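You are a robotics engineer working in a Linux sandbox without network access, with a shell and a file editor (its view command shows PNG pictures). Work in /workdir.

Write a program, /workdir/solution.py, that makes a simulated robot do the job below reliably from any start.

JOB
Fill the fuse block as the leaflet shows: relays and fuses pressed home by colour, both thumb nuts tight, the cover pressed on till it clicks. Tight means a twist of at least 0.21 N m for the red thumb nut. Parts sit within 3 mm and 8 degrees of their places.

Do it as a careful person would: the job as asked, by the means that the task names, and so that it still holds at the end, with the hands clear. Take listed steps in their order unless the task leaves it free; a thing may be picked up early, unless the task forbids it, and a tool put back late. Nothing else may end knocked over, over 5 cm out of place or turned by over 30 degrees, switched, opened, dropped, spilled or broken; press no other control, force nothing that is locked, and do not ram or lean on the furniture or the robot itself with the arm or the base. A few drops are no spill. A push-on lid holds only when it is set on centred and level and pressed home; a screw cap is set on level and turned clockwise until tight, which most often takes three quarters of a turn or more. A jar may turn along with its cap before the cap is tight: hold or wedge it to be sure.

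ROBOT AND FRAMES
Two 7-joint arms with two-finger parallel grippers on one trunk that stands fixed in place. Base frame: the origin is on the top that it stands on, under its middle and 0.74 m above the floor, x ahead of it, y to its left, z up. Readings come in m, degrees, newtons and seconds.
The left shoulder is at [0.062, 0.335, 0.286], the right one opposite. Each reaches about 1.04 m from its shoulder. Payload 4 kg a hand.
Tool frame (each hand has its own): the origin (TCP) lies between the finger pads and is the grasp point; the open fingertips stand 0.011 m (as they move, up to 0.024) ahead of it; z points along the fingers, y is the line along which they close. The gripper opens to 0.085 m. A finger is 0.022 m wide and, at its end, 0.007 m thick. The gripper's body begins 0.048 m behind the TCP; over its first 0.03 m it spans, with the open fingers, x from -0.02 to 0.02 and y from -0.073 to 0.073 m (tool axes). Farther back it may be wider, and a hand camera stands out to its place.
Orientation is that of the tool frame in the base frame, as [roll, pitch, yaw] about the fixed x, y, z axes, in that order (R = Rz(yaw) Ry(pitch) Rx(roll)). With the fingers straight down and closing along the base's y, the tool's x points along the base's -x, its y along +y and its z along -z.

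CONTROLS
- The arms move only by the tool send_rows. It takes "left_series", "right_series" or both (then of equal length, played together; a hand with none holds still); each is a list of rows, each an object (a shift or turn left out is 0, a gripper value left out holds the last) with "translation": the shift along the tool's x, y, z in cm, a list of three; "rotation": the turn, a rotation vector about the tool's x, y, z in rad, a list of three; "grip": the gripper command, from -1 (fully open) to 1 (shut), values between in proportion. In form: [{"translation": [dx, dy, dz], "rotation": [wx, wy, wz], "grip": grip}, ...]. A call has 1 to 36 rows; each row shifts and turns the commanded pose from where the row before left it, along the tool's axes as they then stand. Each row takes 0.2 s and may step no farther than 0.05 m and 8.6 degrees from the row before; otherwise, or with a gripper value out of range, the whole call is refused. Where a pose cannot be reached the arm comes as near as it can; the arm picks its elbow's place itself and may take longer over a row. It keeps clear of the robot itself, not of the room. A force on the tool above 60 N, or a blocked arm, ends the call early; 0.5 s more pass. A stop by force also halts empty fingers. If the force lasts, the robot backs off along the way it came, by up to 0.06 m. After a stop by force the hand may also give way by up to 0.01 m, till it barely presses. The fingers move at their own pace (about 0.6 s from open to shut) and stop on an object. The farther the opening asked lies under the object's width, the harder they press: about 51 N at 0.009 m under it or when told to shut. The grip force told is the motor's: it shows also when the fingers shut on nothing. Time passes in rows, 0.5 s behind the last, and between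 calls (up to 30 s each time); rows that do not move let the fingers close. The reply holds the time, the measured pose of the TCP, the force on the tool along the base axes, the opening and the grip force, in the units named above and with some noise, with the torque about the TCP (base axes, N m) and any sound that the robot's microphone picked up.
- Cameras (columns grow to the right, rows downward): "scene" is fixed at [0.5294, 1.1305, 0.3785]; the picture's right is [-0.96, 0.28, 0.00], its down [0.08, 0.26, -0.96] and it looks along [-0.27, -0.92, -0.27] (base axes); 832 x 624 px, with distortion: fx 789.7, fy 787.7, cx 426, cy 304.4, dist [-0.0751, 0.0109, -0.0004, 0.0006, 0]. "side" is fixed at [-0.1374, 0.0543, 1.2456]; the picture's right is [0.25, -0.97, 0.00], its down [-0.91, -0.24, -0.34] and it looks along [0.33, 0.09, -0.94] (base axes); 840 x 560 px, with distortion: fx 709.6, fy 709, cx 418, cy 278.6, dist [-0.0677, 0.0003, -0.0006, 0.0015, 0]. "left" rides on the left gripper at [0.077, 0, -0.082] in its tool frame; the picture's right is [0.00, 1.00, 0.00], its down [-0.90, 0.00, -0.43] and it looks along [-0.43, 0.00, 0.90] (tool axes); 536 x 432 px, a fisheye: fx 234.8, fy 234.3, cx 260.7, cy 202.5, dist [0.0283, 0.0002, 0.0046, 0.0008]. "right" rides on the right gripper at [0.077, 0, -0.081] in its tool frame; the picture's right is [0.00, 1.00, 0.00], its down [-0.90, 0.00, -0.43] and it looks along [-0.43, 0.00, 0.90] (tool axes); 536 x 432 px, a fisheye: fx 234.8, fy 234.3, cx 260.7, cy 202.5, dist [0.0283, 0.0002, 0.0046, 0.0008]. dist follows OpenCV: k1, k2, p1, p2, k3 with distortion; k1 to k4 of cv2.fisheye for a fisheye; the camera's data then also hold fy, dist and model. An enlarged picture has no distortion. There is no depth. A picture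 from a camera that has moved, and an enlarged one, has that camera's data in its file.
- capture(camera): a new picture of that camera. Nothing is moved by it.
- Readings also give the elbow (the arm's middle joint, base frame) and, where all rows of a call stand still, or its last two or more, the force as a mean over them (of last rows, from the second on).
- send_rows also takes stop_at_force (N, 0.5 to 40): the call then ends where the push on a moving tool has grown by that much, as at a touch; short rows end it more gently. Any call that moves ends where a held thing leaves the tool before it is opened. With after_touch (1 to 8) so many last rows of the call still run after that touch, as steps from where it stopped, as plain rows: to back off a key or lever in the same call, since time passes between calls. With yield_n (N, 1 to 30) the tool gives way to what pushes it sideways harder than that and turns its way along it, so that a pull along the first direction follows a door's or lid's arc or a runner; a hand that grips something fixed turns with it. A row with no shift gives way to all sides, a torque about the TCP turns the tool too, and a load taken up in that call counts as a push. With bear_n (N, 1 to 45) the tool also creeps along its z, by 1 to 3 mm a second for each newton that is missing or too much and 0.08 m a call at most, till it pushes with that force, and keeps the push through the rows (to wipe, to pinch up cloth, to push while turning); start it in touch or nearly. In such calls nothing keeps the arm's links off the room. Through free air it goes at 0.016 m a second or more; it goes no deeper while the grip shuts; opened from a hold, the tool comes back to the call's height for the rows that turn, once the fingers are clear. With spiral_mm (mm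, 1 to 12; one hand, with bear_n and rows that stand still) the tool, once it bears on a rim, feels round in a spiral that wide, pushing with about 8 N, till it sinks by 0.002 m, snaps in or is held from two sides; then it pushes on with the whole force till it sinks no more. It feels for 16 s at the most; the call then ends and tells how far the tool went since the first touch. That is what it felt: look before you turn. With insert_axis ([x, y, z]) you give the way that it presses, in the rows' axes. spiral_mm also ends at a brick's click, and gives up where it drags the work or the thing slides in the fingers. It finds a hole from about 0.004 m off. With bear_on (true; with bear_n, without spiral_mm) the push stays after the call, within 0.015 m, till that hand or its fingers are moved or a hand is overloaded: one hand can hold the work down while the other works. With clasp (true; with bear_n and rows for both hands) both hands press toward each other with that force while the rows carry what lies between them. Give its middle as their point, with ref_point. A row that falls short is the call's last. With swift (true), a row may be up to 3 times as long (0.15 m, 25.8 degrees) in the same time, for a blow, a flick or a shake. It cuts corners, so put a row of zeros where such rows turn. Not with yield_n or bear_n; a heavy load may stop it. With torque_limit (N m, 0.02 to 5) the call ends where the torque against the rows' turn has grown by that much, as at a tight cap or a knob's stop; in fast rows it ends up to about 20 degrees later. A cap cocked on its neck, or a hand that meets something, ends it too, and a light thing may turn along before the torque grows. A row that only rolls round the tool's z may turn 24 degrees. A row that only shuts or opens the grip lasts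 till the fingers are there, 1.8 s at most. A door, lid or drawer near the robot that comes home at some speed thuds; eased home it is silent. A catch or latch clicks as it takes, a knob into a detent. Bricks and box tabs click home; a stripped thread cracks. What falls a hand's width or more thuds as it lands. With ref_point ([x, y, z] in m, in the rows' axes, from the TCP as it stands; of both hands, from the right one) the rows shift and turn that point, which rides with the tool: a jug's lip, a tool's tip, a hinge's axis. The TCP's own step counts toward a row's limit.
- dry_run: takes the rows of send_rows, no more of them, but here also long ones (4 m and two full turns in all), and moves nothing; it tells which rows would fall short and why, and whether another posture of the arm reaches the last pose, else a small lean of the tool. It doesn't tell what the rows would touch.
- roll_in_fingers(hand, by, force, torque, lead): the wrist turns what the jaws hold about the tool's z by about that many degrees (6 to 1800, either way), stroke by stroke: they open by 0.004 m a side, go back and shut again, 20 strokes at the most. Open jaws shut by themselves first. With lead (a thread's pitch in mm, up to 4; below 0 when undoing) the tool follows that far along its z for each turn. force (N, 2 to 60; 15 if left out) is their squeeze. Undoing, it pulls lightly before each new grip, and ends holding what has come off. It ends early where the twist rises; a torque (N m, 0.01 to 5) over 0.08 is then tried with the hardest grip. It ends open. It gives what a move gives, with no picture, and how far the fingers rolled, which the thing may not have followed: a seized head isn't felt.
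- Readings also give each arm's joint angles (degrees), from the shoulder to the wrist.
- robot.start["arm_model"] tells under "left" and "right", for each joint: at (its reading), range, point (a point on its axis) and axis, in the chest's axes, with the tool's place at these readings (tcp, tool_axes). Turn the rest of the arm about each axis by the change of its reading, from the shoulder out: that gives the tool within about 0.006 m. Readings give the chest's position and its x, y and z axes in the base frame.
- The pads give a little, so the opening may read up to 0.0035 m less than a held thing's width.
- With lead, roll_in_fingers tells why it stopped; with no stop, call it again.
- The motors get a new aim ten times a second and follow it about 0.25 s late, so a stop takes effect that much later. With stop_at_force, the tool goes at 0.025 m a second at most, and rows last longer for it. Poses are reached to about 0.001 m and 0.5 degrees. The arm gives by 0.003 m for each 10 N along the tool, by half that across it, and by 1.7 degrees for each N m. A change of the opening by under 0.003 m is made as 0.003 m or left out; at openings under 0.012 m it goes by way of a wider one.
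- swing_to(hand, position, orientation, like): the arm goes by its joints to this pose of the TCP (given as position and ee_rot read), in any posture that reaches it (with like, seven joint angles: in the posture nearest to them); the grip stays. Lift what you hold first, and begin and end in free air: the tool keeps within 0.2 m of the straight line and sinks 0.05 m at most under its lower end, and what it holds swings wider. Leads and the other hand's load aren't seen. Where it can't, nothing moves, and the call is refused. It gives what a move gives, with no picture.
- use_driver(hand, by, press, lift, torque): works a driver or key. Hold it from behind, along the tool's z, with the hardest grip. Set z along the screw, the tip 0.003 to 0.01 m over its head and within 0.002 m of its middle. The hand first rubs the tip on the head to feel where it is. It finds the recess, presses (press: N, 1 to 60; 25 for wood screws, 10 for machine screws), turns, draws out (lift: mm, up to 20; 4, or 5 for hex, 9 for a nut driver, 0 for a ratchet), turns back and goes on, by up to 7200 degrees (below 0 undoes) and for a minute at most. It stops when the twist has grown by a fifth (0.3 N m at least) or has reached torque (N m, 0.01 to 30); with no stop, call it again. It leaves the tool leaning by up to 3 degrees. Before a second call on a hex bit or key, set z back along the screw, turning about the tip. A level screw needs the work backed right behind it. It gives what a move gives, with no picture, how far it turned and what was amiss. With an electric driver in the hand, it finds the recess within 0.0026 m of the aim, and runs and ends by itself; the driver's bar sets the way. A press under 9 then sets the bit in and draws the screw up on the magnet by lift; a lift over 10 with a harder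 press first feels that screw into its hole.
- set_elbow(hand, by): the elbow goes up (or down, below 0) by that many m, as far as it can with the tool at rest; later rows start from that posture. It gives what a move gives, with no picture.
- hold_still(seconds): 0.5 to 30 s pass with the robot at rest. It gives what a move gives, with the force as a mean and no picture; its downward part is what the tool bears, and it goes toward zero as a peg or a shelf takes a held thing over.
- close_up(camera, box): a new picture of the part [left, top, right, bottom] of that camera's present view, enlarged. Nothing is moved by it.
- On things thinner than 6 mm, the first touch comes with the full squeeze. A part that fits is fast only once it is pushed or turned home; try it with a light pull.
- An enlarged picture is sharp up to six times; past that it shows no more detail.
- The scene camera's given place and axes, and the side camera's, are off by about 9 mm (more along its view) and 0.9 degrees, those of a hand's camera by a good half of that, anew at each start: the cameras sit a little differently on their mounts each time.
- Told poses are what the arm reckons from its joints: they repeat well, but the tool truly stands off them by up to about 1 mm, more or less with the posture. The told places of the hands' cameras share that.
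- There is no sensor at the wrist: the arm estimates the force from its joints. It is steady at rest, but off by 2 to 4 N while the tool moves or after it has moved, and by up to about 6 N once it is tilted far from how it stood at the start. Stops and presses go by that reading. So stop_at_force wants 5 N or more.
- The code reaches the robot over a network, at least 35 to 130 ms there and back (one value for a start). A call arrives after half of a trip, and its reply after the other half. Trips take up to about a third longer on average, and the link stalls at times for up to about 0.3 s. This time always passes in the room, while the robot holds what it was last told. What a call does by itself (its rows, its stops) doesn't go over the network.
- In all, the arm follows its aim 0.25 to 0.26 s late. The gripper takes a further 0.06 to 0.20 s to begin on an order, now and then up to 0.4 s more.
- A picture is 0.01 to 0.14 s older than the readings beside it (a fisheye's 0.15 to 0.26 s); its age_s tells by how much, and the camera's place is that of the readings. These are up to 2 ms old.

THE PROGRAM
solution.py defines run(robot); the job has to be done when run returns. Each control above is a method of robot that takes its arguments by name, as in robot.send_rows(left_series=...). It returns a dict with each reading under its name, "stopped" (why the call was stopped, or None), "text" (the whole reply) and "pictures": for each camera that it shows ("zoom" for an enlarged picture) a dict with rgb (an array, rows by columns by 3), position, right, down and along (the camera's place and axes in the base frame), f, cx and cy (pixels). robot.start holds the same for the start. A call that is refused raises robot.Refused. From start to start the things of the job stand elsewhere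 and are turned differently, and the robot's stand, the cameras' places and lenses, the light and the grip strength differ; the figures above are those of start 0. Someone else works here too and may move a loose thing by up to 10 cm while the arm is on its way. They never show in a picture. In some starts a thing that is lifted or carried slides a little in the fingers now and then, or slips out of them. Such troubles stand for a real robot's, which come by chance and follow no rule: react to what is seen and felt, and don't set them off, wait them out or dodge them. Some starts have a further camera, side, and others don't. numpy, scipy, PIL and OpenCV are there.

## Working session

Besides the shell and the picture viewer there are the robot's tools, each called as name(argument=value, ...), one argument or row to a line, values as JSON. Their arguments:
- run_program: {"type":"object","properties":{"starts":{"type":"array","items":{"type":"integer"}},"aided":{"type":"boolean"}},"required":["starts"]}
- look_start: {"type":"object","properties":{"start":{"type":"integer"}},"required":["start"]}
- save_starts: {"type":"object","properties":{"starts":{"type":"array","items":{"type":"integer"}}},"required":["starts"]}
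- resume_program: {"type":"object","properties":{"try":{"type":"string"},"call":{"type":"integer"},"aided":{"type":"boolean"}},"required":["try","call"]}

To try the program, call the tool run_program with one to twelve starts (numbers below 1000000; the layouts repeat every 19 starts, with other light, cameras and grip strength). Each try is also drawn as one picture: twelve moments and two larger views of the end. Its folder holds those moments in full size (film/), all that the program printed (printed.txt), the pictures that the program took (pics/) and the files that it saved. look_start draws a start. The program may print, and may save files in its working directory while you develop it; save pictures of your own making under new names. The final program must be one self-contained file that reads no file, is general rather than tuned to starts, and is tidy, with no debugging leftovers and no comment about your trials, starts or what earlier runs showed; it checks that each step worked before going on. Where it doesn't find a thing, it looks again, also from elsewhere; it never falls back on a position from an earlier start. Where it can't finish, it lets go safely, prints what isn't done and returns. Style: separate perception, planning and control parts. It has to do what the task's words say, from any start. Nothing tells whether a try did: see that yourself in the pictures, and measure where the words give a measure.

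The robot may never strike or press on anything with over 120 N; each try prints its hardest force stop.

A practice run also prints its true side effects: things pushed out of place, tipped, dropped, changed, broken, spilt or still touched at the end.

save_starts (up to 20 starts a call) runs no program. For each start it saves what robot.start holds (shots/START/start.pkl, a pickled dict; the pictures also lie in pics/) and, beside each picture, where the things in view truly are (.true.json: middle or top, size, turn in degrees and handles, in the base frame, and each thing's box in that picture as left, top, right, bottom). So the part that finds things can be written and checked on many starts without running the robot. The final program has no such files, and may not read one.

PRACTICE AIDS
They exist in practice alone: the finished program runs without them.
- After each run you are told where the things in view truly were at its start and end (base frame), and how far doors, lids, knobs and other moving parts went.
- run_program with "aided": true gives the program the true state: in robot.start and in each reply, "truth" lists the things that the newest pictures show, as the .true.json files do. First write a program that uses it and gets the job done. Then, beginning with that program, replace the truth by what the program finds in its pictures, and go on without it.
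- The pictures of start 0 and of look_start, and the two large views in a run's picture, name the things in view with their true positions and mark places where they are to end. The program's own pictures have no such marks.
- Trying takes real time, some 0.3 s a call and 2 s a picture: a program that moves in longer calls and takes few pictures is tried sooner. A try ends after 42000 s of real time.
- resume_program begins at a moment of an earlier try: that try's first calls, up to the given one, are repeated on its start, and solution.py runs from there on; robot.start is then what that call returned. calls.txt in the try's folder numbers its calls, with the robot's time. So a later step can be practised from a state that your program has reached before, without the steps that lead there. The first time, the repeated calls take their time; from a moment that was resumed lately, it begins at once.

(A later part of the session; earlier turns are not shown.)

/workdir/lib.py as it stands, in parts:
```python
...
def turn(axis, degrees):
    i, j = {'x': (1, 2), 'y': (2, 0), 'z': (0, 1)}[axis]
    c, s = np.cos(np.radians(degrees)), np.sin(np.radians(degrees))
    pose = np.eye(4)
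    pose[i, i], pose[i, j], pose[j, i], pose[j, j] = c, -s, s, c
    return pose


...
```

```bash
cd /workdir; wc -l runs/014_start21/log.txt; head -70 runs/014_start21/log.txt | cut -c1-330
```

```text
1319 runs/014_start21/log.txt
#2 t11 v0     send_rows right {} F [0.5, 1.5, 0.5] [0.52, 1.5, 0.5] w 0.0852 right joints allow a turn about the tool's z of: [220.0, -140.0]
#5 t15 v1     send_rows right {} F [2.1, 0.5, 1.0] [2.16, 0.56, 1.0] w 0.0852 right joints allow a turn about the tool's z of: [180.0, -170.0]
#8 t19 v2     send_rows right {} F [0.7, 0.2, 0.1] [0.68, 0.17, 0.15] w 0.0852 right joints allow a turn about the tool's z of: [140.0, -210.0]
#11 t26 v3     send_rows left {} F [-0.5, 0.0, 0.5] [-0.39, 0.0, 0.43] w 0.0852 left joints allow a turn about the tool's z of: [140.0, -220.0]
#14 t29 v4     send_rows left {} F [-0.1, 0.1, -0.3] [-0.16, 0.08, -0.13] w 0.0852 left joints allow a turn about the tool's z of: [170.0, -180.0]
#17 t33 v5     send_rows left {} F [-0.3, 1.8, 1.3] [-0.18, 1.81, 1.32] w 0.0852 left joints allow a turn about the tool's z of: [210.0, -140.0]
#20 t43 v6     send_rows left {} F [-0.5, -0.1, 1.2] [-0.63, -0.19, 1.16] w 0.0852 left joints allow a turn about the tool's z of: [320.0, -120.0]
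#23 t49 v7     send_rows left {} F [-1.0, -0.3, 1.0] [-0.94, -0.4, 1.03] w 0.0852 left joints allow a turn about the tool's z of: [360.0, -100.0]
#26 t60 v8     send_rows left {} F [-1.6, 0.5, 0.3] [-1.73, 0.58, 0.43] w 0.0852 left joints allow a turn about the tool's z of: [150.0, -220.0]
#29 t67 v9     send_rows left {} F [-0.9, 0.8, -0.3] [-0.95, 0.77, -0.27] w 0.0852 left joints allow a turn about the tool's z of: [50.0, -360.0]
#30 t67 v10 calibrate left True [0.359 0.19 ] -90.11 cpu 0.8
#33 t77 v10     send_rows right {} F [1.4, 0.6, 0.6] [1.36, 0.56, 0.61] w 0.0852 right joints allow a turn about the tool's z of: [220.0, -230.0]
#36 t84 v11     send_rows right {} F [0.1, -1.3, -1.0] [0.14, -1.34, -0.98] w 0.0852 right joints allow a turn about the tool's z of: [90.0, -310.0]
#39 t88 v12     send_rows right {} F [0.9, 1.4, 0.9] [0.87, 1.32, 0.92] w 0.0852 right joints allow a turn about the tool's z of: [20.0, -350.0]
#42 t103 v13     send_rows right {} F [-0.4, 0.9, -1.7] [-0.43, 0.98, -1.68] w 0.0852 right joints allow a turn about the tool's z of: [300.0, -110.0]
#43 t103 v14 calibrate right True [0.358 0.19 ] -90.22 cpu 0.8
#45 t109 v14     send_rows right {} F [-0.5, 2.0, -0.9] [-0.49, 1.97, -0.95] w 0.0852 right joints allow a turn about the tool's z of: [360.0, -50.0]
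#48 t113 v15     send_rows left {} F [-1.0, -0.1, 0.0] [-0.94, -0.06, -0.05] w 0.0852 left joints allow a turn about the tool's z of: [200.0, -270.0]
#51 t116 v16     send_rows right {} F [1.0, -1.0, -0.5] [1.08, -0.97, -0.52] w 0.0852 right joints allow a turn about the tool's z of: [350.0, -110.0]
#54 t120 v17     send_rows right {} F [1.5, 0.1, 0.7] [1.52, 0.13, 0.68] w 0.0852 right joints allow a turn about the tool's z of: [270.0, -70.0]
#57 t124 v18     send_rows right {} F [1.1, 2.1, 0.1] [1.17, 2.05, 0.11] w 0.0852 right joints allow a turn about the tool's z of: [280.0, -60.0]
#58 t124 v19 surveyed 19 Counter()
#58 t124 v19 pick_for == 125 A: right fit teal main fuse at [ 0.384 -0.221  0.029] q0.85 up 1.00 lean 1 gripcost 0.0 cpu 0.5
#59 t127 v19     send_rows right {} F [1.2, 2.0, 0.1] [1.16, 2.03, 0.1] w 0.024 right joints allow a turn about the tool's z of: [280.0, -60.0]
#61 t130 v19     send_rows right {} F [0.3, 1.4, 0.9] [0.3, 1.44, 0.9] w 0.024 right joints allow a turn about the tool's z of: [330.0, -170.0]
#63 t132 v20     send_rows right {} F [0.8, 0.6, 0.4] [0.9, 0.67, 0.34] w 0.024 right joints allow a turn about the tool's z of: [320.0, -170.0]
#65 t134 v21     send_rows right {} F [-0.4, 0.4, 0.4]  w 0.024 right joints allow a turn about the tool's z of: [320.0, -170.0]
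#66 t135 v21     send_rows right {'stop_at_force': 14} F [1.0, 0.7, 0.4]  w 0.024 right joints allow a turn about the tool's z of: [320.0, -170.0]
#67 t136 v21     send_rows right {} F [0.9, 0.7, 0.7] [0.96, 0.73, 0.52] w 0.0168 right joints allow a turn about the tool's z of: [320.0, -170.0]
#68 t137 v21     send_rows right {} F [0.7, 0.6, -1.7]  w 0.0168 right joints allow a turn about the tool's z of: [320.0, -170.0]
#69 t138 v21     send_rows right {} F [0.8, -0.3, -1.5]  w 0.0168 right joints allow a turn about the tool's z of: [330.0, -170.0]
#71 t143 v21     send_rows right {} F [-0.1, 0.3, 0.7] [0.72, 0.5, 0.7] w 0.0168 right joints allow a turn about the tool's z of: [250.0, -200.0]
#72 t143 v22 line_up 125 A right load [-0.3 -0.3  0.3] ang 0.4 block None
#73 t144 v22     send_rows right {} F [1.9, 0.6, 1.4]  w 0.0168 right joints allow a turn about the tool's z of: [250.0, -200.0]
#74 t147 v22     send_rows right {'bear_n': 10} F [-1.0, -2.7, 11.3] [0.23, -0.68, 4.58] w 0.0168 right joints allow a turn about the tool's z of: [250.0, -200.0]
#74 t147 v22 entered h 0.9 [-0.1  0.8]
#75 t149 v22     send_rows right {} F [0.4, 0.4, 1.5] [0.4, 0.33, 1.58] w 0.0216 right joints allow a turn about the tool's z of: [250.0, -200.0]
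#76 t150 v22     send_rows right {} F [1.0, 1.8, -1.1]  w 0.0216 right joints allow a turn about the tool's z of: [250.0, -200.0]
#76 t150 v22 PRINT 125 A: the right hand did not get through: it fell short
#77 t151 v22     send_rows right {} F [0.6, 0.3, 0.8]  w 0.0216 right joints allow a turn about the tool's z of: [250.0, -200.0]
#79 t154 v22     send_rows right {} F [0.7, 1.5, -0.4] [0.71, 1.54, -0.41] w 0.0216 right joints allow a turn about the tool's z of: [200.0, -150.0]
#82 t158 v23     send_rows right {} F [1.0, -0.3, 0.4] [1.03, -0.27, 0.48] w 0.0216 right joints allow a turn about the tool's z of: [210.0, -150.0]
#85 t161 v24     send_rows right {} F [1.0, 1.4, -0.4] [0.94, 1.42, -0.36] w 0.0216 right joints allow a turn about the tool's z of: [280.0, -210.0]
#88 t165 v25     send_rows right {} F [-0.4, 1.1, -0.5] [-0.4, 1.07, -0.41] w 0.0216 right joints allow a turn about the tool's z of: [200.0, -160.0]
#91 t169 v26     send_rows right {} F [1.1, 0.9, -0.2] [1.03, 0.86, -0.28] w 0.0216 right joints allow a turn about the tool's z of: [250.0, -220.0]
#94 t173 v27     send_rows right {} F [0.2, -1.0, -0.4] [0.2, -0.95, -0.44] w 0.0216 right joints allow a turn about the tool's z of: [230.0, -220.0]
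#97 t176 v28     send_rows right {} F [0.3, 0.3, -0.3] [0.33, 0.32, -0.29] w 0.0216 right joints allow a turn about the tool's z of: [230.0, -220.0]
#100 t179 v29     send_rows right {} F [1.0, 1.3, 0.8] [0.96, 1.28, 0.8] w 0.0216 right joints allow a turn about the tool's z of: [200.0, -170.0]
#104 t192 v30     send_rows right {} F [0.8, 1.3, -1.3] [0.86, 1.3, -1.18] w 0.0216 right joints allow a turn about the tool's z of: [300.0, -190.0]
#107 t196 v31     send_rows left {} F [-1.0, 1.0, -0.6] [-0.91, 0.86, -0.58] w 0.0852 left joints allow a turn about the tool's z of: [100.0, -250.0]
#111 t203 v32     send_rows left {} F [-1.0, 1.2, 0.3] [-1.13, 1.17, 0.24] w 0.0852 left joints allow a turn about the tool's z of: [90.0, -280.0]
#114 t207 v33     send_rows left {} F [0.1, 0.6, 0.7] [0.07, 0.65, 0.94] w 0.0852 left joints allow a turn about the tool's z of: [120.0, -300.0]
#117 t210 v34     send_rows left {} F [-2.5, -0.1, 0.1] [-2.49, -0.1, 0.16] w 0.0852 left joints allow a turn about the tool's z of: [70.0, -340.0]
#120 t217 v35     send_rows left {} F [-1.4, 0.7, 1.5] [-1.44, 0.72, 1.37] w 0.0852 left joints allow a turn about the tool's z of: [130.0, -320.0]
#123 t222 v36     send_rows left {} F [0.3, 0.8, 0.8] [0.29, 0.66, 0.89] w 0.0852 left joints allow a turn about the tool's z of: [110.0, -270.0]
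#126 t227 v37     send_rows left {} F [-0.5, 0.4, -0.2] [-0.48, 0.39, -0.25] w 0.0852 left joints allow a turn about the tool's z of: [140.0, -240.0]
#130 t233 v38     send_rows left {} F [-1.4, -0.6, 0.0] [-1.29, -0.69, 0.07] w 0.0852 left joints allow a turn about the tool's z of: [200.0, -240.0]
#134 t246 v39     send_rows right {} F [-0.1, 0.2, -0.9] [-0.1, 0.27, -0.97] w 0.0216 right joints allow a turn about the tool's z of: [210.0, -230.0]
#137 t254 v40     send_rows right {} F [1.6, 2.2, 0.3] [1.6, 2.18, 0.37] w 0.0216 right joints allow a turn about the tool's z of: [180.0, -170.0]
#140 t256 v41     send_rows right {} F [-0.7, 1.1, -0.3] [-0.68, 1.03, -0.29] w 0.0216 right joints allow a turn about the tool's z of: [190.0, -180.0]
#143 t261 v42     send_rows left {} F [-1.5, 0.2, 0.6] [-1.55, 0.11, 0.7] w 0.0852 left joints allow a turn about the tool's z of: [160.0, -80.0]
#146 t264 v43     send_rows left {} F [0.3, 1.1, -0.5] [0.31, 1.14, -0.54] w 0.0852 left joints allow a turn about the tool's z of: [180.0, -180.0]
#149 t267 v44     send_rows left {} F [-0.7, 0.6, -0.3] [-0.87, 0.39, -0.24] w 0.0852 left joints allow a turn about the tool's z of: [170.0, -200.0]
#153 t275 v45     send_rows right {} F [0.0, -1.2, -1.0] [-0.02, -1.07, -1.05] w 0.0216 right joints allow a turn about the tool's z of: [180.0, -180.0]
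#160 t290 v46     send_rows left {} F [-2.1, -0.5, 0.7] [-2.2, -0.47, 0.79] w 0.0852 left joints allow a turn about the tool's z of: [190.0, -220.0]
#163 t293 v47     send_rows right {} F [-0.5, 0.0, 0.4] [-0.51, -0.04, 0.37] w 0.0216 right joints allow a turn about the tool's z of: [220.0, -120.0]
#166 t299 v48     send_rows right {} F [1.6, -0.4, 0.4] [1.6, -0.42, 0.4] w 0.0216 right joints allow a turn about the tool's z of: [290.0, -50.0]
#174 t322 v49     send_rows left {} F [-0.8, 0.5, 0.3] [-0.72, 0.33, 0.39] w 0.0852 left joints allow a turn about the tool's z of: [170.0, -350.0]
#177 t328 v50     send_rows left {} F [-2.6, -0.3, 0.8] [-2.56, -0.15, 0.86] w 0.0852 left joints allow a turn about the tool's z of: [30.0, -310.0]
#180 t336 v51     send_rows left {} F [0.2, 0.0, 0.1] [0.12, 0.02, 0.07] w 0.0852 left joints allow a turn about the tool's z of: [90.0, -260.0]
```

```bash
cd /workdir && cat > lg <<'E'
#!/bin/bash
# condensed log
sed -E 's/ ?(left|right) joints allow a turn[^]]*\]//' runs/$1*/log.txt | grep -v -E "send_rows (left|right) (\{\}|\{'stop_at_force': [0-9]+\}) F \[[^]]*\] (\[[^]]*\])? w [0-9.]+$" | cut -c1-${2:-260}
E
chmod +x lg; ./lg 014 | head -90
```

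```text
#30 t67 v10 calibrate left True [0.359 0.19 ] -90.11 cpu 0.8
#43 t103 v14 calibrate right True [0.358 0.19 ] -90.22 cpu 0.8
#58 t124 v19 surveyed 19 Counter()
#58 t124 v19 pick_for == 125 A: right fit teal main fuse at [ 0.384 -0.221  0.029] q0.85 up 1.00 lean 1 gripcost 0.0 cpu 0.5
#72 t143 v22 line_up 125 A right load [-0.3 -0.3  0.3] ang 0.4 block None
#74 t147 v22     send_rows right {'bear_n': 10} F [-1.0, -2.7, 11.3] [0.23, -0.68, 4.58] w 0.0168
#74 t147 v22 entered h 0.9 [-0.1  0.8]
#76 t150 v22 PRINT 125 A: the right hand did not get through: it fell short
#229 t424 v66 PRINT 125 A: no grip is free on the teal main fuse
#374 t674 v110 PRINT 125 A: no grip is free on the teal main fuse
#515 t916 v154 PRINT 125 A: no grip is free on the teal main fuse
#658 t1152 v198 PRINT 125 A: no grip is free on the teal main fuse
#658 t1152 v198 pick_for == inner stud: right fit red thumb nut at [ 0.346 -0.27   0.027] q0.88 up 1.00 lean 2 gripcost 0.0 cpu 0.2
#672 t1171 v201 line_up inner stud right load [-0.  -0.2  0.4] ang 1.7 block [0.1 0.1 0. ]
#674 t1175 v201     send_rows right {'bear_n': 10} F [-0.1, 0.4, 10.3] [0.23, 0.89, 5.15] w 0.028
#674 t1175 v201 entered h 7.4 [0.  0.3]
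#675 t1239 v201     roll_in_fingers right {} F [1.3, 0.7, 0.5] [1.09, 0.66, 0.58] w 0.0412 fingers rolled: 910.0 strokes: 6
#675 t1239 v201 ot: [179.7, -1.6, -130.1] | right_force: [1.3, 0.7, 0.5] | right_mean force: [1.09, 0.66, 0.58] | right_wrist_torque: [-0.07, 0.16, 0.15] | right_opening: 0.0412 | right_gripper_force: 0.0 | right_joint angles: [86.2, 46.2, 37.5, 89.6, -32.3, 5
#676 t1299 v201     roll_in_fingers right {} F [0.1, 0.7, 0.6] [0.17, 0.48, 1.0] w 0.0408 fingers rolled: 730.0 strokes: 5
#676 t1299 v201 rot: [-180.0, -1.7, -140.4] | right_force: [0.1, 0.7, 0.6] | right_mean force: [0.17, 0.48, 1.0] | right_wrist_torque: [-0.23, 0.17, 0.2] | right_opening: 0.0408 | right_gripper_force: 0.1 | right_joint angles: [89.1, 47.9, 43.2, 89.8, -36.9, 5
#677 t1352 v201     roll_in_fingers right {} F [0.5, -0.2, 1.0] [0.49, -0.11, 1.11] w 0.0412 fingers rolled: 501.0 strokes: 5 stopped: the twist at the wrist rose to the torque asked for
#677 t1352 v201 t_mean force: [0.49, -0.11, 1.11] | right_wrist_torque: [0.12, 0.11, 0.19] | right_opening: 0.0412 | right_gripper_force: 0.1 | right_joint angles: [75.2, 43.1, 18.3, 89.0, -16.7, 52.2, -99.7] | right_elbow: [0.1389, -0.052, 0.592] | chest posi
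#681 t1356 v202 fitted inner stud clicks 0 h 2.1 seen [-0.2 -0.2 -1.7] q 0.85
#681 t1356 v202 pick_for == outer stud: left fit red thumb nut at [ 0.183 -0.267  0.009] q0.92 up 1.00 lean 3 gripcost 0.0 cpu 0.1
#699 t1390 v205 line_up outer stud left load [ 0.4 -0.1  0.8] ang 0.9 block [ 0.2 -1.   0. ]
#701 t1394 v205     send_rows left {'bear_n': 10} F [-2.1, -1.2, 11.2] [-1.73, -0.72, 6.2] w 0.0272
#701 t1394 v205 entered h 7.7 [ 0.3 -0.6]
#702 t1459 v205     roll_in_fingers left {} F [-0.1, 0.1, -0.3] [-0.36, 0.17, -0.71] w 0.0412 fingers rolled: 970.0 strokes: 6
#702 t1459 v205 ht_ee_rot: [-179.8, 0.3, -29.9] | right_force: [0.8, 0.7, -0.2] | right_mean force: [0.83, 0.74, -0.2] | right_wrist_torque: [0.0, 0.27, 0.07] | right_opening: 0.034 | right_gripper_force: 0.0 | right_joint angles: [-52.0, 13.2, 2.9, 81.5, -0.7
#703 t1531 v205     roll_in_fingers left {} F [-0.3, 0.4, -0.2] [-0.2, 0.31, -0.4] w 0.0412 fingers rolled: 900.0 strokes: 6
#703 t1531 v205 _ee_rot: [-179.8, 0.3, -29.9] | right_force: [0.8, 0.6, -0.1] | right_mean force: [0.75, 0.61, -0.07] | right_wrist_torque: [0.02, 0.26, 0.07] | right_opening: 0.034 | right_gripper_force: 0.1 | right_joint angles: [-52.0, 13.2, 3.0, 81.5, -0.7
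#704 t1569 v205     roll_in_fingers left {} F [-0.1, 0.7, 0.1] [-0.02, 0.84, -0.05] w 0.0412 fingers rolled: 286.0 strokes: 4 stopped: the twist at the wrist rose to the torque asked for
#704 t1569 v205 ight_mean force: [0.88, 0.57, -0.07] | right_wrist_torque: [0.03, 0.28, 0.08] | right_opening: 0.034 | right_gripper_force: 0.1 | right_joint angles: [-52.0, 13.2, 3.0, 81.5, -0.7, 85.7, 25.0] | right_elbow: [0.115, -0.4089, 0.695] | chest posi
#708 t1573 v206 fitted outer stud clicks 0 h 1.1 seen [-0.  -0.2 -0.4] q 0.87
#708 t1573 v206 pick_for == MAIN: left fit black relay at [ 0.427 -0.136  0.03 ] q0.89 up 1.00 lean 2 gripcost 0.0 cpu 0.5
#717 t1584 v208 PRINT MAIN: the black relay is not in the left hand
#719 t1586 v208 pick_for == MAIN: left fit black relay at [ 0.436 -0.231  0.03 ] q0.91 up 1.00 lean 1 gripcost 0.0 cpu 0.5
#728 t1600 v210 PRINT MAIN: the black relay is not in the left hand
#730 t1602 v210 pick_for == MAIN: right pass black relay at [0.283 0.301 0.04 ] q0.54 up -0.99 lean 0 gripcost 1.8 cpu 1.5
#742 t1641 v212 PRINT MAIN: the black relay is not in the right hand
#744 t1644 v212 pick_for == MAIN: right pass black relay at [0.26  0.077 0.035] q0.46 up -0.26 lean 0 gripcost 1.8 cpu 1.5
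#753 t1657 v214 PRINT MAIN: the black relay is not in the right hand
#755 t1659 v214 pick_for == MAIN: right pass black relay at [0.4   0.169 0.016] q0.54 up -0.06 lean 15 gripcost 5.0 cpu 2.6
#764 t1673 v216 PRINT MAIN: the black relay is not in the right hand
#766 t1676 v216 pick_for == FUEL: right fit grey relay at [ 0.42  -0.041  0.03 ] q0.94 up 1.00 lean 1 gripcost 0.0 cpu 0.5
#776 t1688 v218 PRINT FUEL: the grey relay is not in the right hand
#778 t1690 v218 pick_for == FUEL: right fit grey relay at [ 0.422 -0.088  0.03 ] q0.83 up 1.00 lean 2 gripcost 0.0 cpu 0.5
#787 t1700 v220 PRINT FUEL: the grey relay is not in the right hand
#789 t1703 v220 pick_for == FUEL: right fit grey relay at [ 0.419 -0.041  0.03 ] q0.88 up 1.00 lean 2 gripcost 0.0 cpu 0.5
#798 t1712 v222 PRINT FUEL: the grey relay is not in the right hand
#800 t1715 v222 pick_for == FUEL: right fit grey relay at [ 0.423 -0.088  0.03 ] q0.86 up 1.00 lean 1 gripcost 0.0 cpu 0.5
#809 t1726 v224 PRINT FUEL: the grey relay is not in the right hand
#811 t1729 v224 pick_for == FUEL: right fit grey relay at [ 0.419 -0.041  0.03 ] q0.87 up 1.00 lean 1 gripcost 0.0 cpu 0.5
#820 t1738 v226 PRINT FUEL: the grey relay is not in the right hand
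#822 t1741 v226 pick_for == FAN: left fit green relay at [ 0.432 -0.184  0.03 ] q0.86 up 1.00 lean 2 gripcost 0.0 cpu 0.6
#834 t1764 v228 PRINT FAN: the green relay is not in the left hand
#839 t1768 v229 pick_for == FAN: left fit green relay at [ 0.432 -0.183  0.03 ] q0.90 up 1.00 lean 0 gripcost 0.0 cpu 0.6
#848 t1779 v231 PRINT FAN: the green relay is not in the left hand
#853 t1784 v232 pick_for == FAN: left fit green relay at [ 0.432 -0.183  0.03 ] q0.87 up 1.00 lean 0 gripcost 0.0 cpu 0.6
#862 t1794 v234 PRINT FAN: the green relay is not in the left hand
#867 t1800 v235 pick_for == FAN: left fit green relay at [ 0.432 -0.183  0.03 ] q0.90 up 1.00 lean 0 gripcost 0.0 cpu 0.6
#876 t1811 v237 PRINT FAN: the green relay is not in the left hand
#881 t1816 v238 pick_for == FAN: left fit green relay at [ 0.432 -0.184  0.03 ] q0.87 up 1.00 lean 0 gripcost 0.0 cpu 0.6
#890 t1827 v240 PRINT FAN: the green relay is not in the left hand
#892 t1829 v240 pick_for == START: left fit black relay at [ 0.428 -0.136  0.03 ] q0.84 up 1.00 lean 1 gripcost 0.0 cpu 0.6
#901 t1839 v242 PRINT START: the black relay is not in the left hand
#903 t1841 v242 pick_for == START: left fit black relay at [ 0.437 -0.231  0.03 ] q0.92 up 1.00 lean 4 gripcost 0.0 cpu 0.6
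#912 t1852 v244 PRINT START: the black relay is not in the left hand
#914 t1854 v244 pick_for == START: right move black relay at [0.253 0.305 0.033] q0.54 up -0.11 lean 7 gripcost 8.4 cpu 5.8
#926 t1886 v246 PRINT START: the black relay is not in the right hand
#928 t1889 v246 PRINT START: no grip is free on the black relay
#929 t1898 v246 PRINT START: no grip is free on the black relay
#930 t1909 v246     send_rows right {} F [0.4, -0.3, -0.6]  w 0.0424 right hand out of reach, approached as far as the arm can: row 4 (row 4: joint 4 at its end (1 is at the shoulder); short by 0.014 m and 0.0 degrees)
#930 t1909 v246 pick_for == SPARK: left fit grey relay at [ 0.424 -0.089  0.03 ] q0.83 up 1.00 lean 2 gripcost 0.0 cpu 0.6
#943 t1932 v248 PRINT SPARK: the grey relay is not in the left hand
#945 t1935 v248 pick_for == SPARK: left fit grey relay at [ 0.419 -0.041  0.03 ] q0.91 up 1.00 lean 1 gripcost 0.0 cpu 0.7
#954 t1944 v250 PRINT SPARK: the grey relay is not in the left hand
#956 t1947 v250 pick_for == SPARK: left fit grey relay at [ 0.423 -0.088  0.03 ] q0.81 up 1.00 lean 0 gripcost 0.0 cpu 0.7
#965 t1956 v252 PRINT SPARK: the grey relay is not in the left hand
#967 t1958 v252 pick_for == SPARK: left fit grey relay at [ 0.419 -0.041  0.03 ] q0.92 up 1.00 lean 1 gripcost 0.0 cpu 0.7
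#976 t1968 v254 PRINT SPARK: the grey relay is not in the left hand
#978 t1970 v254 pick_for == SPARK: left fit grey relay at [ 0.423 -0.087  0.03 ] q0.89 up 1.00 lean 0 gripcost 0.0 cpu 0.6
#987 t1979 v256 PRINT SPARK: the grey relay is not in the left hand
#989 t1982 v256 pick_for == 40 A: right fit orange maxi fuse at [ 0.369 -0.124  0.029] q0.89 up 1.00 lean 1 gripcost 0.0 cpu 0.4
#1006 t2011 v259 line_up 40 A right load [ 0.3 -0.7  0.5] ang 0.5 block [-0.9  1.8  0. ]
#1008 t2015 v259     send_rows right {'bear_n': 10} F [-1.5, 0.4, 8.5] [-0.91, 0.6, 6.07] w 0.0088
#1008 t2015 v259 entered h 5.8 [-0.3  0.9]
#1009 t2017 v259     send_rows right {'bear_n': 30} F [-4.7, -12.0, 30.1] [-3.87, -9.34, 25.32] w 0.0088 heard: snap
#1011 t2020 v259 PRINT 40 A: the right hand did not get through: it fell short
#1165 t2280 v305 PRINT 40 A: no grip is free on the orange maxi fuse
```

```bash
cd /workdir && ./lg 014 230 | tail -n +91 | grep -v -E "relay|no grip is free|not in the" | head -60
```

```text
#1632 t3051 v440 pick_for == 60 A: right fit blue maxi fuse at [ 0.363 -0.04   0.029] q0.86 up 1.00 lean 1 gripcost 0.0 cpu 0.4
#1634 t3057 v440 PRINT 60 A: the right arm finds no free way
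#1634 t3057 v440 pick_for == 60 A: right fit blue maxi fuse at [ 0.363 -0.04   0.029] q0.86 up 1.00 lean 1 gripcost 0.0 cpu 0.4
#1635 t3058 v440 PRINT 60 A: the right arm finds no free way
#1635 t3058 v440 pick_for == 60 A: right fit blue maxi fuse at [ 0.363 -0.04   0.029] q0.86 up 1.00 lean 1 gripcost 0.0 cpu 0.4
#1636 t3059 v440 PRINT 60 A: the right arm finds no free way
#1636 t3059 v440 pick_for == 60 A: right fit blue maxi fuse at [ 0.363 -0.04   0.029] q0.86 up 1.00 lean 1 gripcost 0.0 cpu 0.4
#1637 t3060 v440 PRINT 60 A: the right arm finds no free way
#1637 t3060 v440 pick_for == 60 A: right fit blue maxi fuse at [ 0.363 -0.04   0.029] q0.86 up 1.00 lean 1 gripcost 0.0 cpu 0.4
#1638 t3062 v440 PRINT 60 A: the right arm finds no free way
#1638 t3062 v440 pick_for == 30 A: right fit green maxi fuse at [ 0.375 -0.166  0.03 ] q0.76 up 0.99 lean 7 gripcost 0.0 cpu 0.4
#1639 t3063 v440 PRINT 30 A: the right arm finds no free way
#1639 t3063 v440 pick_for == 30 A: right fit green maxi fuse at [ 0.375 -0.166  0.03 ] q0.76 up 0.99 lean 7 gripcost 0.0 cpu 0.4
#1640 t3064 v440 PRINT 30 A: the right arm finds no free way
#1640 t3064 v440 pick_for == 30 A: right fit green maxi fuse at [ 0.375 -0.166  0.03 ] q0.76 up 0.99 lean 7 gripcost 0.0 cpu 0.4
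#1641 t3065 v440 PRINT 30 A: the right arm finds no free way
#1641 t3065 v440 pick_for == 30 A: right fit green maxi fuse at [ 0.375 -0.166  0.03 ] q0.76 up 0.99 lean 7 gripcost 0.0 cpu 0.4
#1642 t3066 v440 PRINT 30 A: the right arm finds no free way
#1642 t3066 v440 pick_for == 30 A: right fit green maxi fuse at [ 0.375 -0.166  0.03 ] q0.76 up 0.99 lean 7 gripcost 0.0 cpu 0.4
#1643 t3068 v440 PRINT 30 A: the right arm finds no free way
#1643 t3068 v440 pick_for == 50 A: right fit red maxi fuse at [ 0.365 -0.082  0.029] q0.90 up 1.00 lean 3 gripcost 0.0 cpu 0.4
#1644 t3069 v440 PRINT 50 A: the right arm finds no free way
#1644 t3069 v440 pick_for == 50 A: right fit red maxi fuse at [ 0.365 -0.082  0.029] q0.90 up 1.00 lean 3 gripcost 0.0 cpu 0.4
#1645 t3070 v440 PRINT 50 A: the right arm finds no free way
#1645 t3070 v440 pick_for == 50 A: right fit red maxi fuse at [ 0.365 -0.082  0.029] q0.90 up 1.00 lean 3 gripcost 0.0 cpu 0.4
#1646 t3072 v440 PRINT 50 A: the right arm finds no free way
#1646 t3072 v440 pick_for == 50 A: right fit red maxi fuse at [ 0.365 -0.082  0.029] q0.90 up 1.00 lean 3 gripcost 0.0 cpu 0.4
#1647 t3073 v440 PRINT 50 A: the right arm finds no free way
#1647 t3073 v440 pick_for == 50 A: right fit red maxi fuse at [ 0.365 -0.082  0.029] q0.90 up 1.00 lean 3 gripcost 0.0 cpu 0.4
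#1648 t3074 v440 PRINT 50 A: the right arm finds no free way
#1648 t3074 v440 pick_for == 10 A: left move red blade fuse at [ 0.088 -0.049  0.003] q0.81 up 0.03 lean 15 gripcost 2.5 cpu 0.4
#1660 t3092 v442 PRINT 10 A: there is no place to set the red blade fuse down
#1661 t3110 v442 resting_place [ 0.15  -0.05   0.003] cpu 0.0
#1667 t3121 v443 pick_for == 10 A: left move red blade fuse at [ 0.15  -0.05   0.003] q0.96 up 0.01 lean 0 gripcost 0.0 cpu 0.3
#1678 t3133 v445 PRINT 10 A: there is no place to set the red blade fuse down
#1679 t3156 v445 resting_place [ 0.15  -0.05   0.003] cpu 0.0
#1685 t3174 v446 pick_for == 10 A: left move red blade fuse at [ 0.15  -0.05   0.003] q0.95 up -0.01 lean 0 gripcost 0.0 cpu 0.3
#1696 t3185 v448 PRINT 10 A: there is no place to set the red blade fuse down
#1697 t3206 v448 resting_place [ 0.15  -0.05   0.003] cpu 0.0
#1703 t3213 v449 pick_for == 10 A: left move red blade fuse at [ 0.15  -0.05   0.003] q0.95 up -0.00 lean 0 gripcost 0.0 cpu 0.3
#1714 t3224 v451 PRINT 10 A: there is no place to set the red blade fuse down
#1715 t3246 v451 resting_place [ 0.15  -0.05   0.003] cpu 0.0
#1721 t3252 v452 pick_for == 10 A: left move red blade fuse at [ 0.15  -0.05   0.003] q0.94 up -0.01 lean 0 gripcost 0.0 cpu 0.3
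#1732 t3263 v454 PRINT 10 A: there is no place to set the red blade fuse down
#1733 t3284 v454 resting_place [ 0.15  -0.05   0.003] cpu 0.0
#1739 t3290 v455 pick_for == 15 A: left pass blue blade fuse at [ 0.122 -0.097  0.003] q0.92 up -0.00 lean 0 gripcost 1.4 cpu 0.4
#1741 t3292 v455 PRINT 15 A: swing_to was refused: it found no way there; nothing moved
#1742 t3293 v455 pick_for == 15 A: left pass blue blade fuse at [ 0.122 -0.097  0.003] q0.92 up -0.00 lean 0 gripcost 1.4 cpu 0.4
#1744 t3294 v455 PRINT 15 A: swing_to was refused: it found no way there; nothing moved
#1745 t3296 v455 pick_for == 15 A: left pass blue blade fuse at [ 0.122 -0.097  0.003] q0.92 up -0.00 lean 0 gripcost 1.4 cpu 0.4
#1747 t3297 v455 PRINT 15 A: swing_to was refused: it found no way there; nothing moved
#1748 t3298 v455 pick_for == 15 A: left pass blue blade fuse at [ 0.122 -0.097  0.003] q0.92 up -0.00 lean 0 gripcost 1.4 cpu 0.4
#1750 t3300 v455 PRINT 15 A: swing_to was refused: it found no way there; nothing moved
#1750 t3300 v455 pick_for == 15 A: left pass blue blade fuse at [ 0.122 -0.097  0.003] q0.92 up -0.00 lean 0 gripcost 1.4 cpu 0.4
#1752 t3301 v455 PRINT 15 A: swing_to was refused: it found no way there; nothing moved
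#1752 t3301 v455 pick_for == 5 A: right fit beige blade fuse at [ 0.318 -0.187  0.024] q0.86 up 1.00 lean 2 gripcost 0.0 cpu 0.4
#1755 t3313 v455 PRINT 5 A: the right arm finds no free way
#1755 t3313 v455 pick_for == 5 A: right fit beige blade fuse at [ 0.318 -0.187  0.024] q0.86 up 1.00 lean 2 gripcost 0.0 cpu 0.4
#1756 t3314 v455 PRINT 5 A: the right arm finds no free way
#1756 t3314 v455 pick_for == 5 A: right fit beige blade fuse at [ 0.318 -0.187  0.024] q0.86 up 1.00 lean 2 gripcost 0.0 cpu 0.4
```

```bash
cd /workdir && wc -l src/*.py dev/*.py
```

```text
    25 src/00_head.py
    71 src/10_frames.py
   245 src/20_things.py
    23 src/22_hand.py
    92 src/30_view.py
   136 src/32_fit.py
   130 src/34_overview.py
    80 src/36_slots.py
   258 src/38_parts.py
    33 src/39_scene.py
    93 src/40_kin.py
   132 src/42_route.py
   262 src/44_grips.py
   130 src/60_control.py
   154 src/70_survey.py
   135 src/72_handling.py
    82 src/74_fitting.py
    55 src/80_job.py
    39 dev/det.py
    17 dev/ov.py
    31 dev/plan.py
    52 dev/rec.py
    50 dev/t_data.py
    54 dev/t_hand.py
    16 dev/t_self.py
    24 dev/t_survey.py
  2419 total
```

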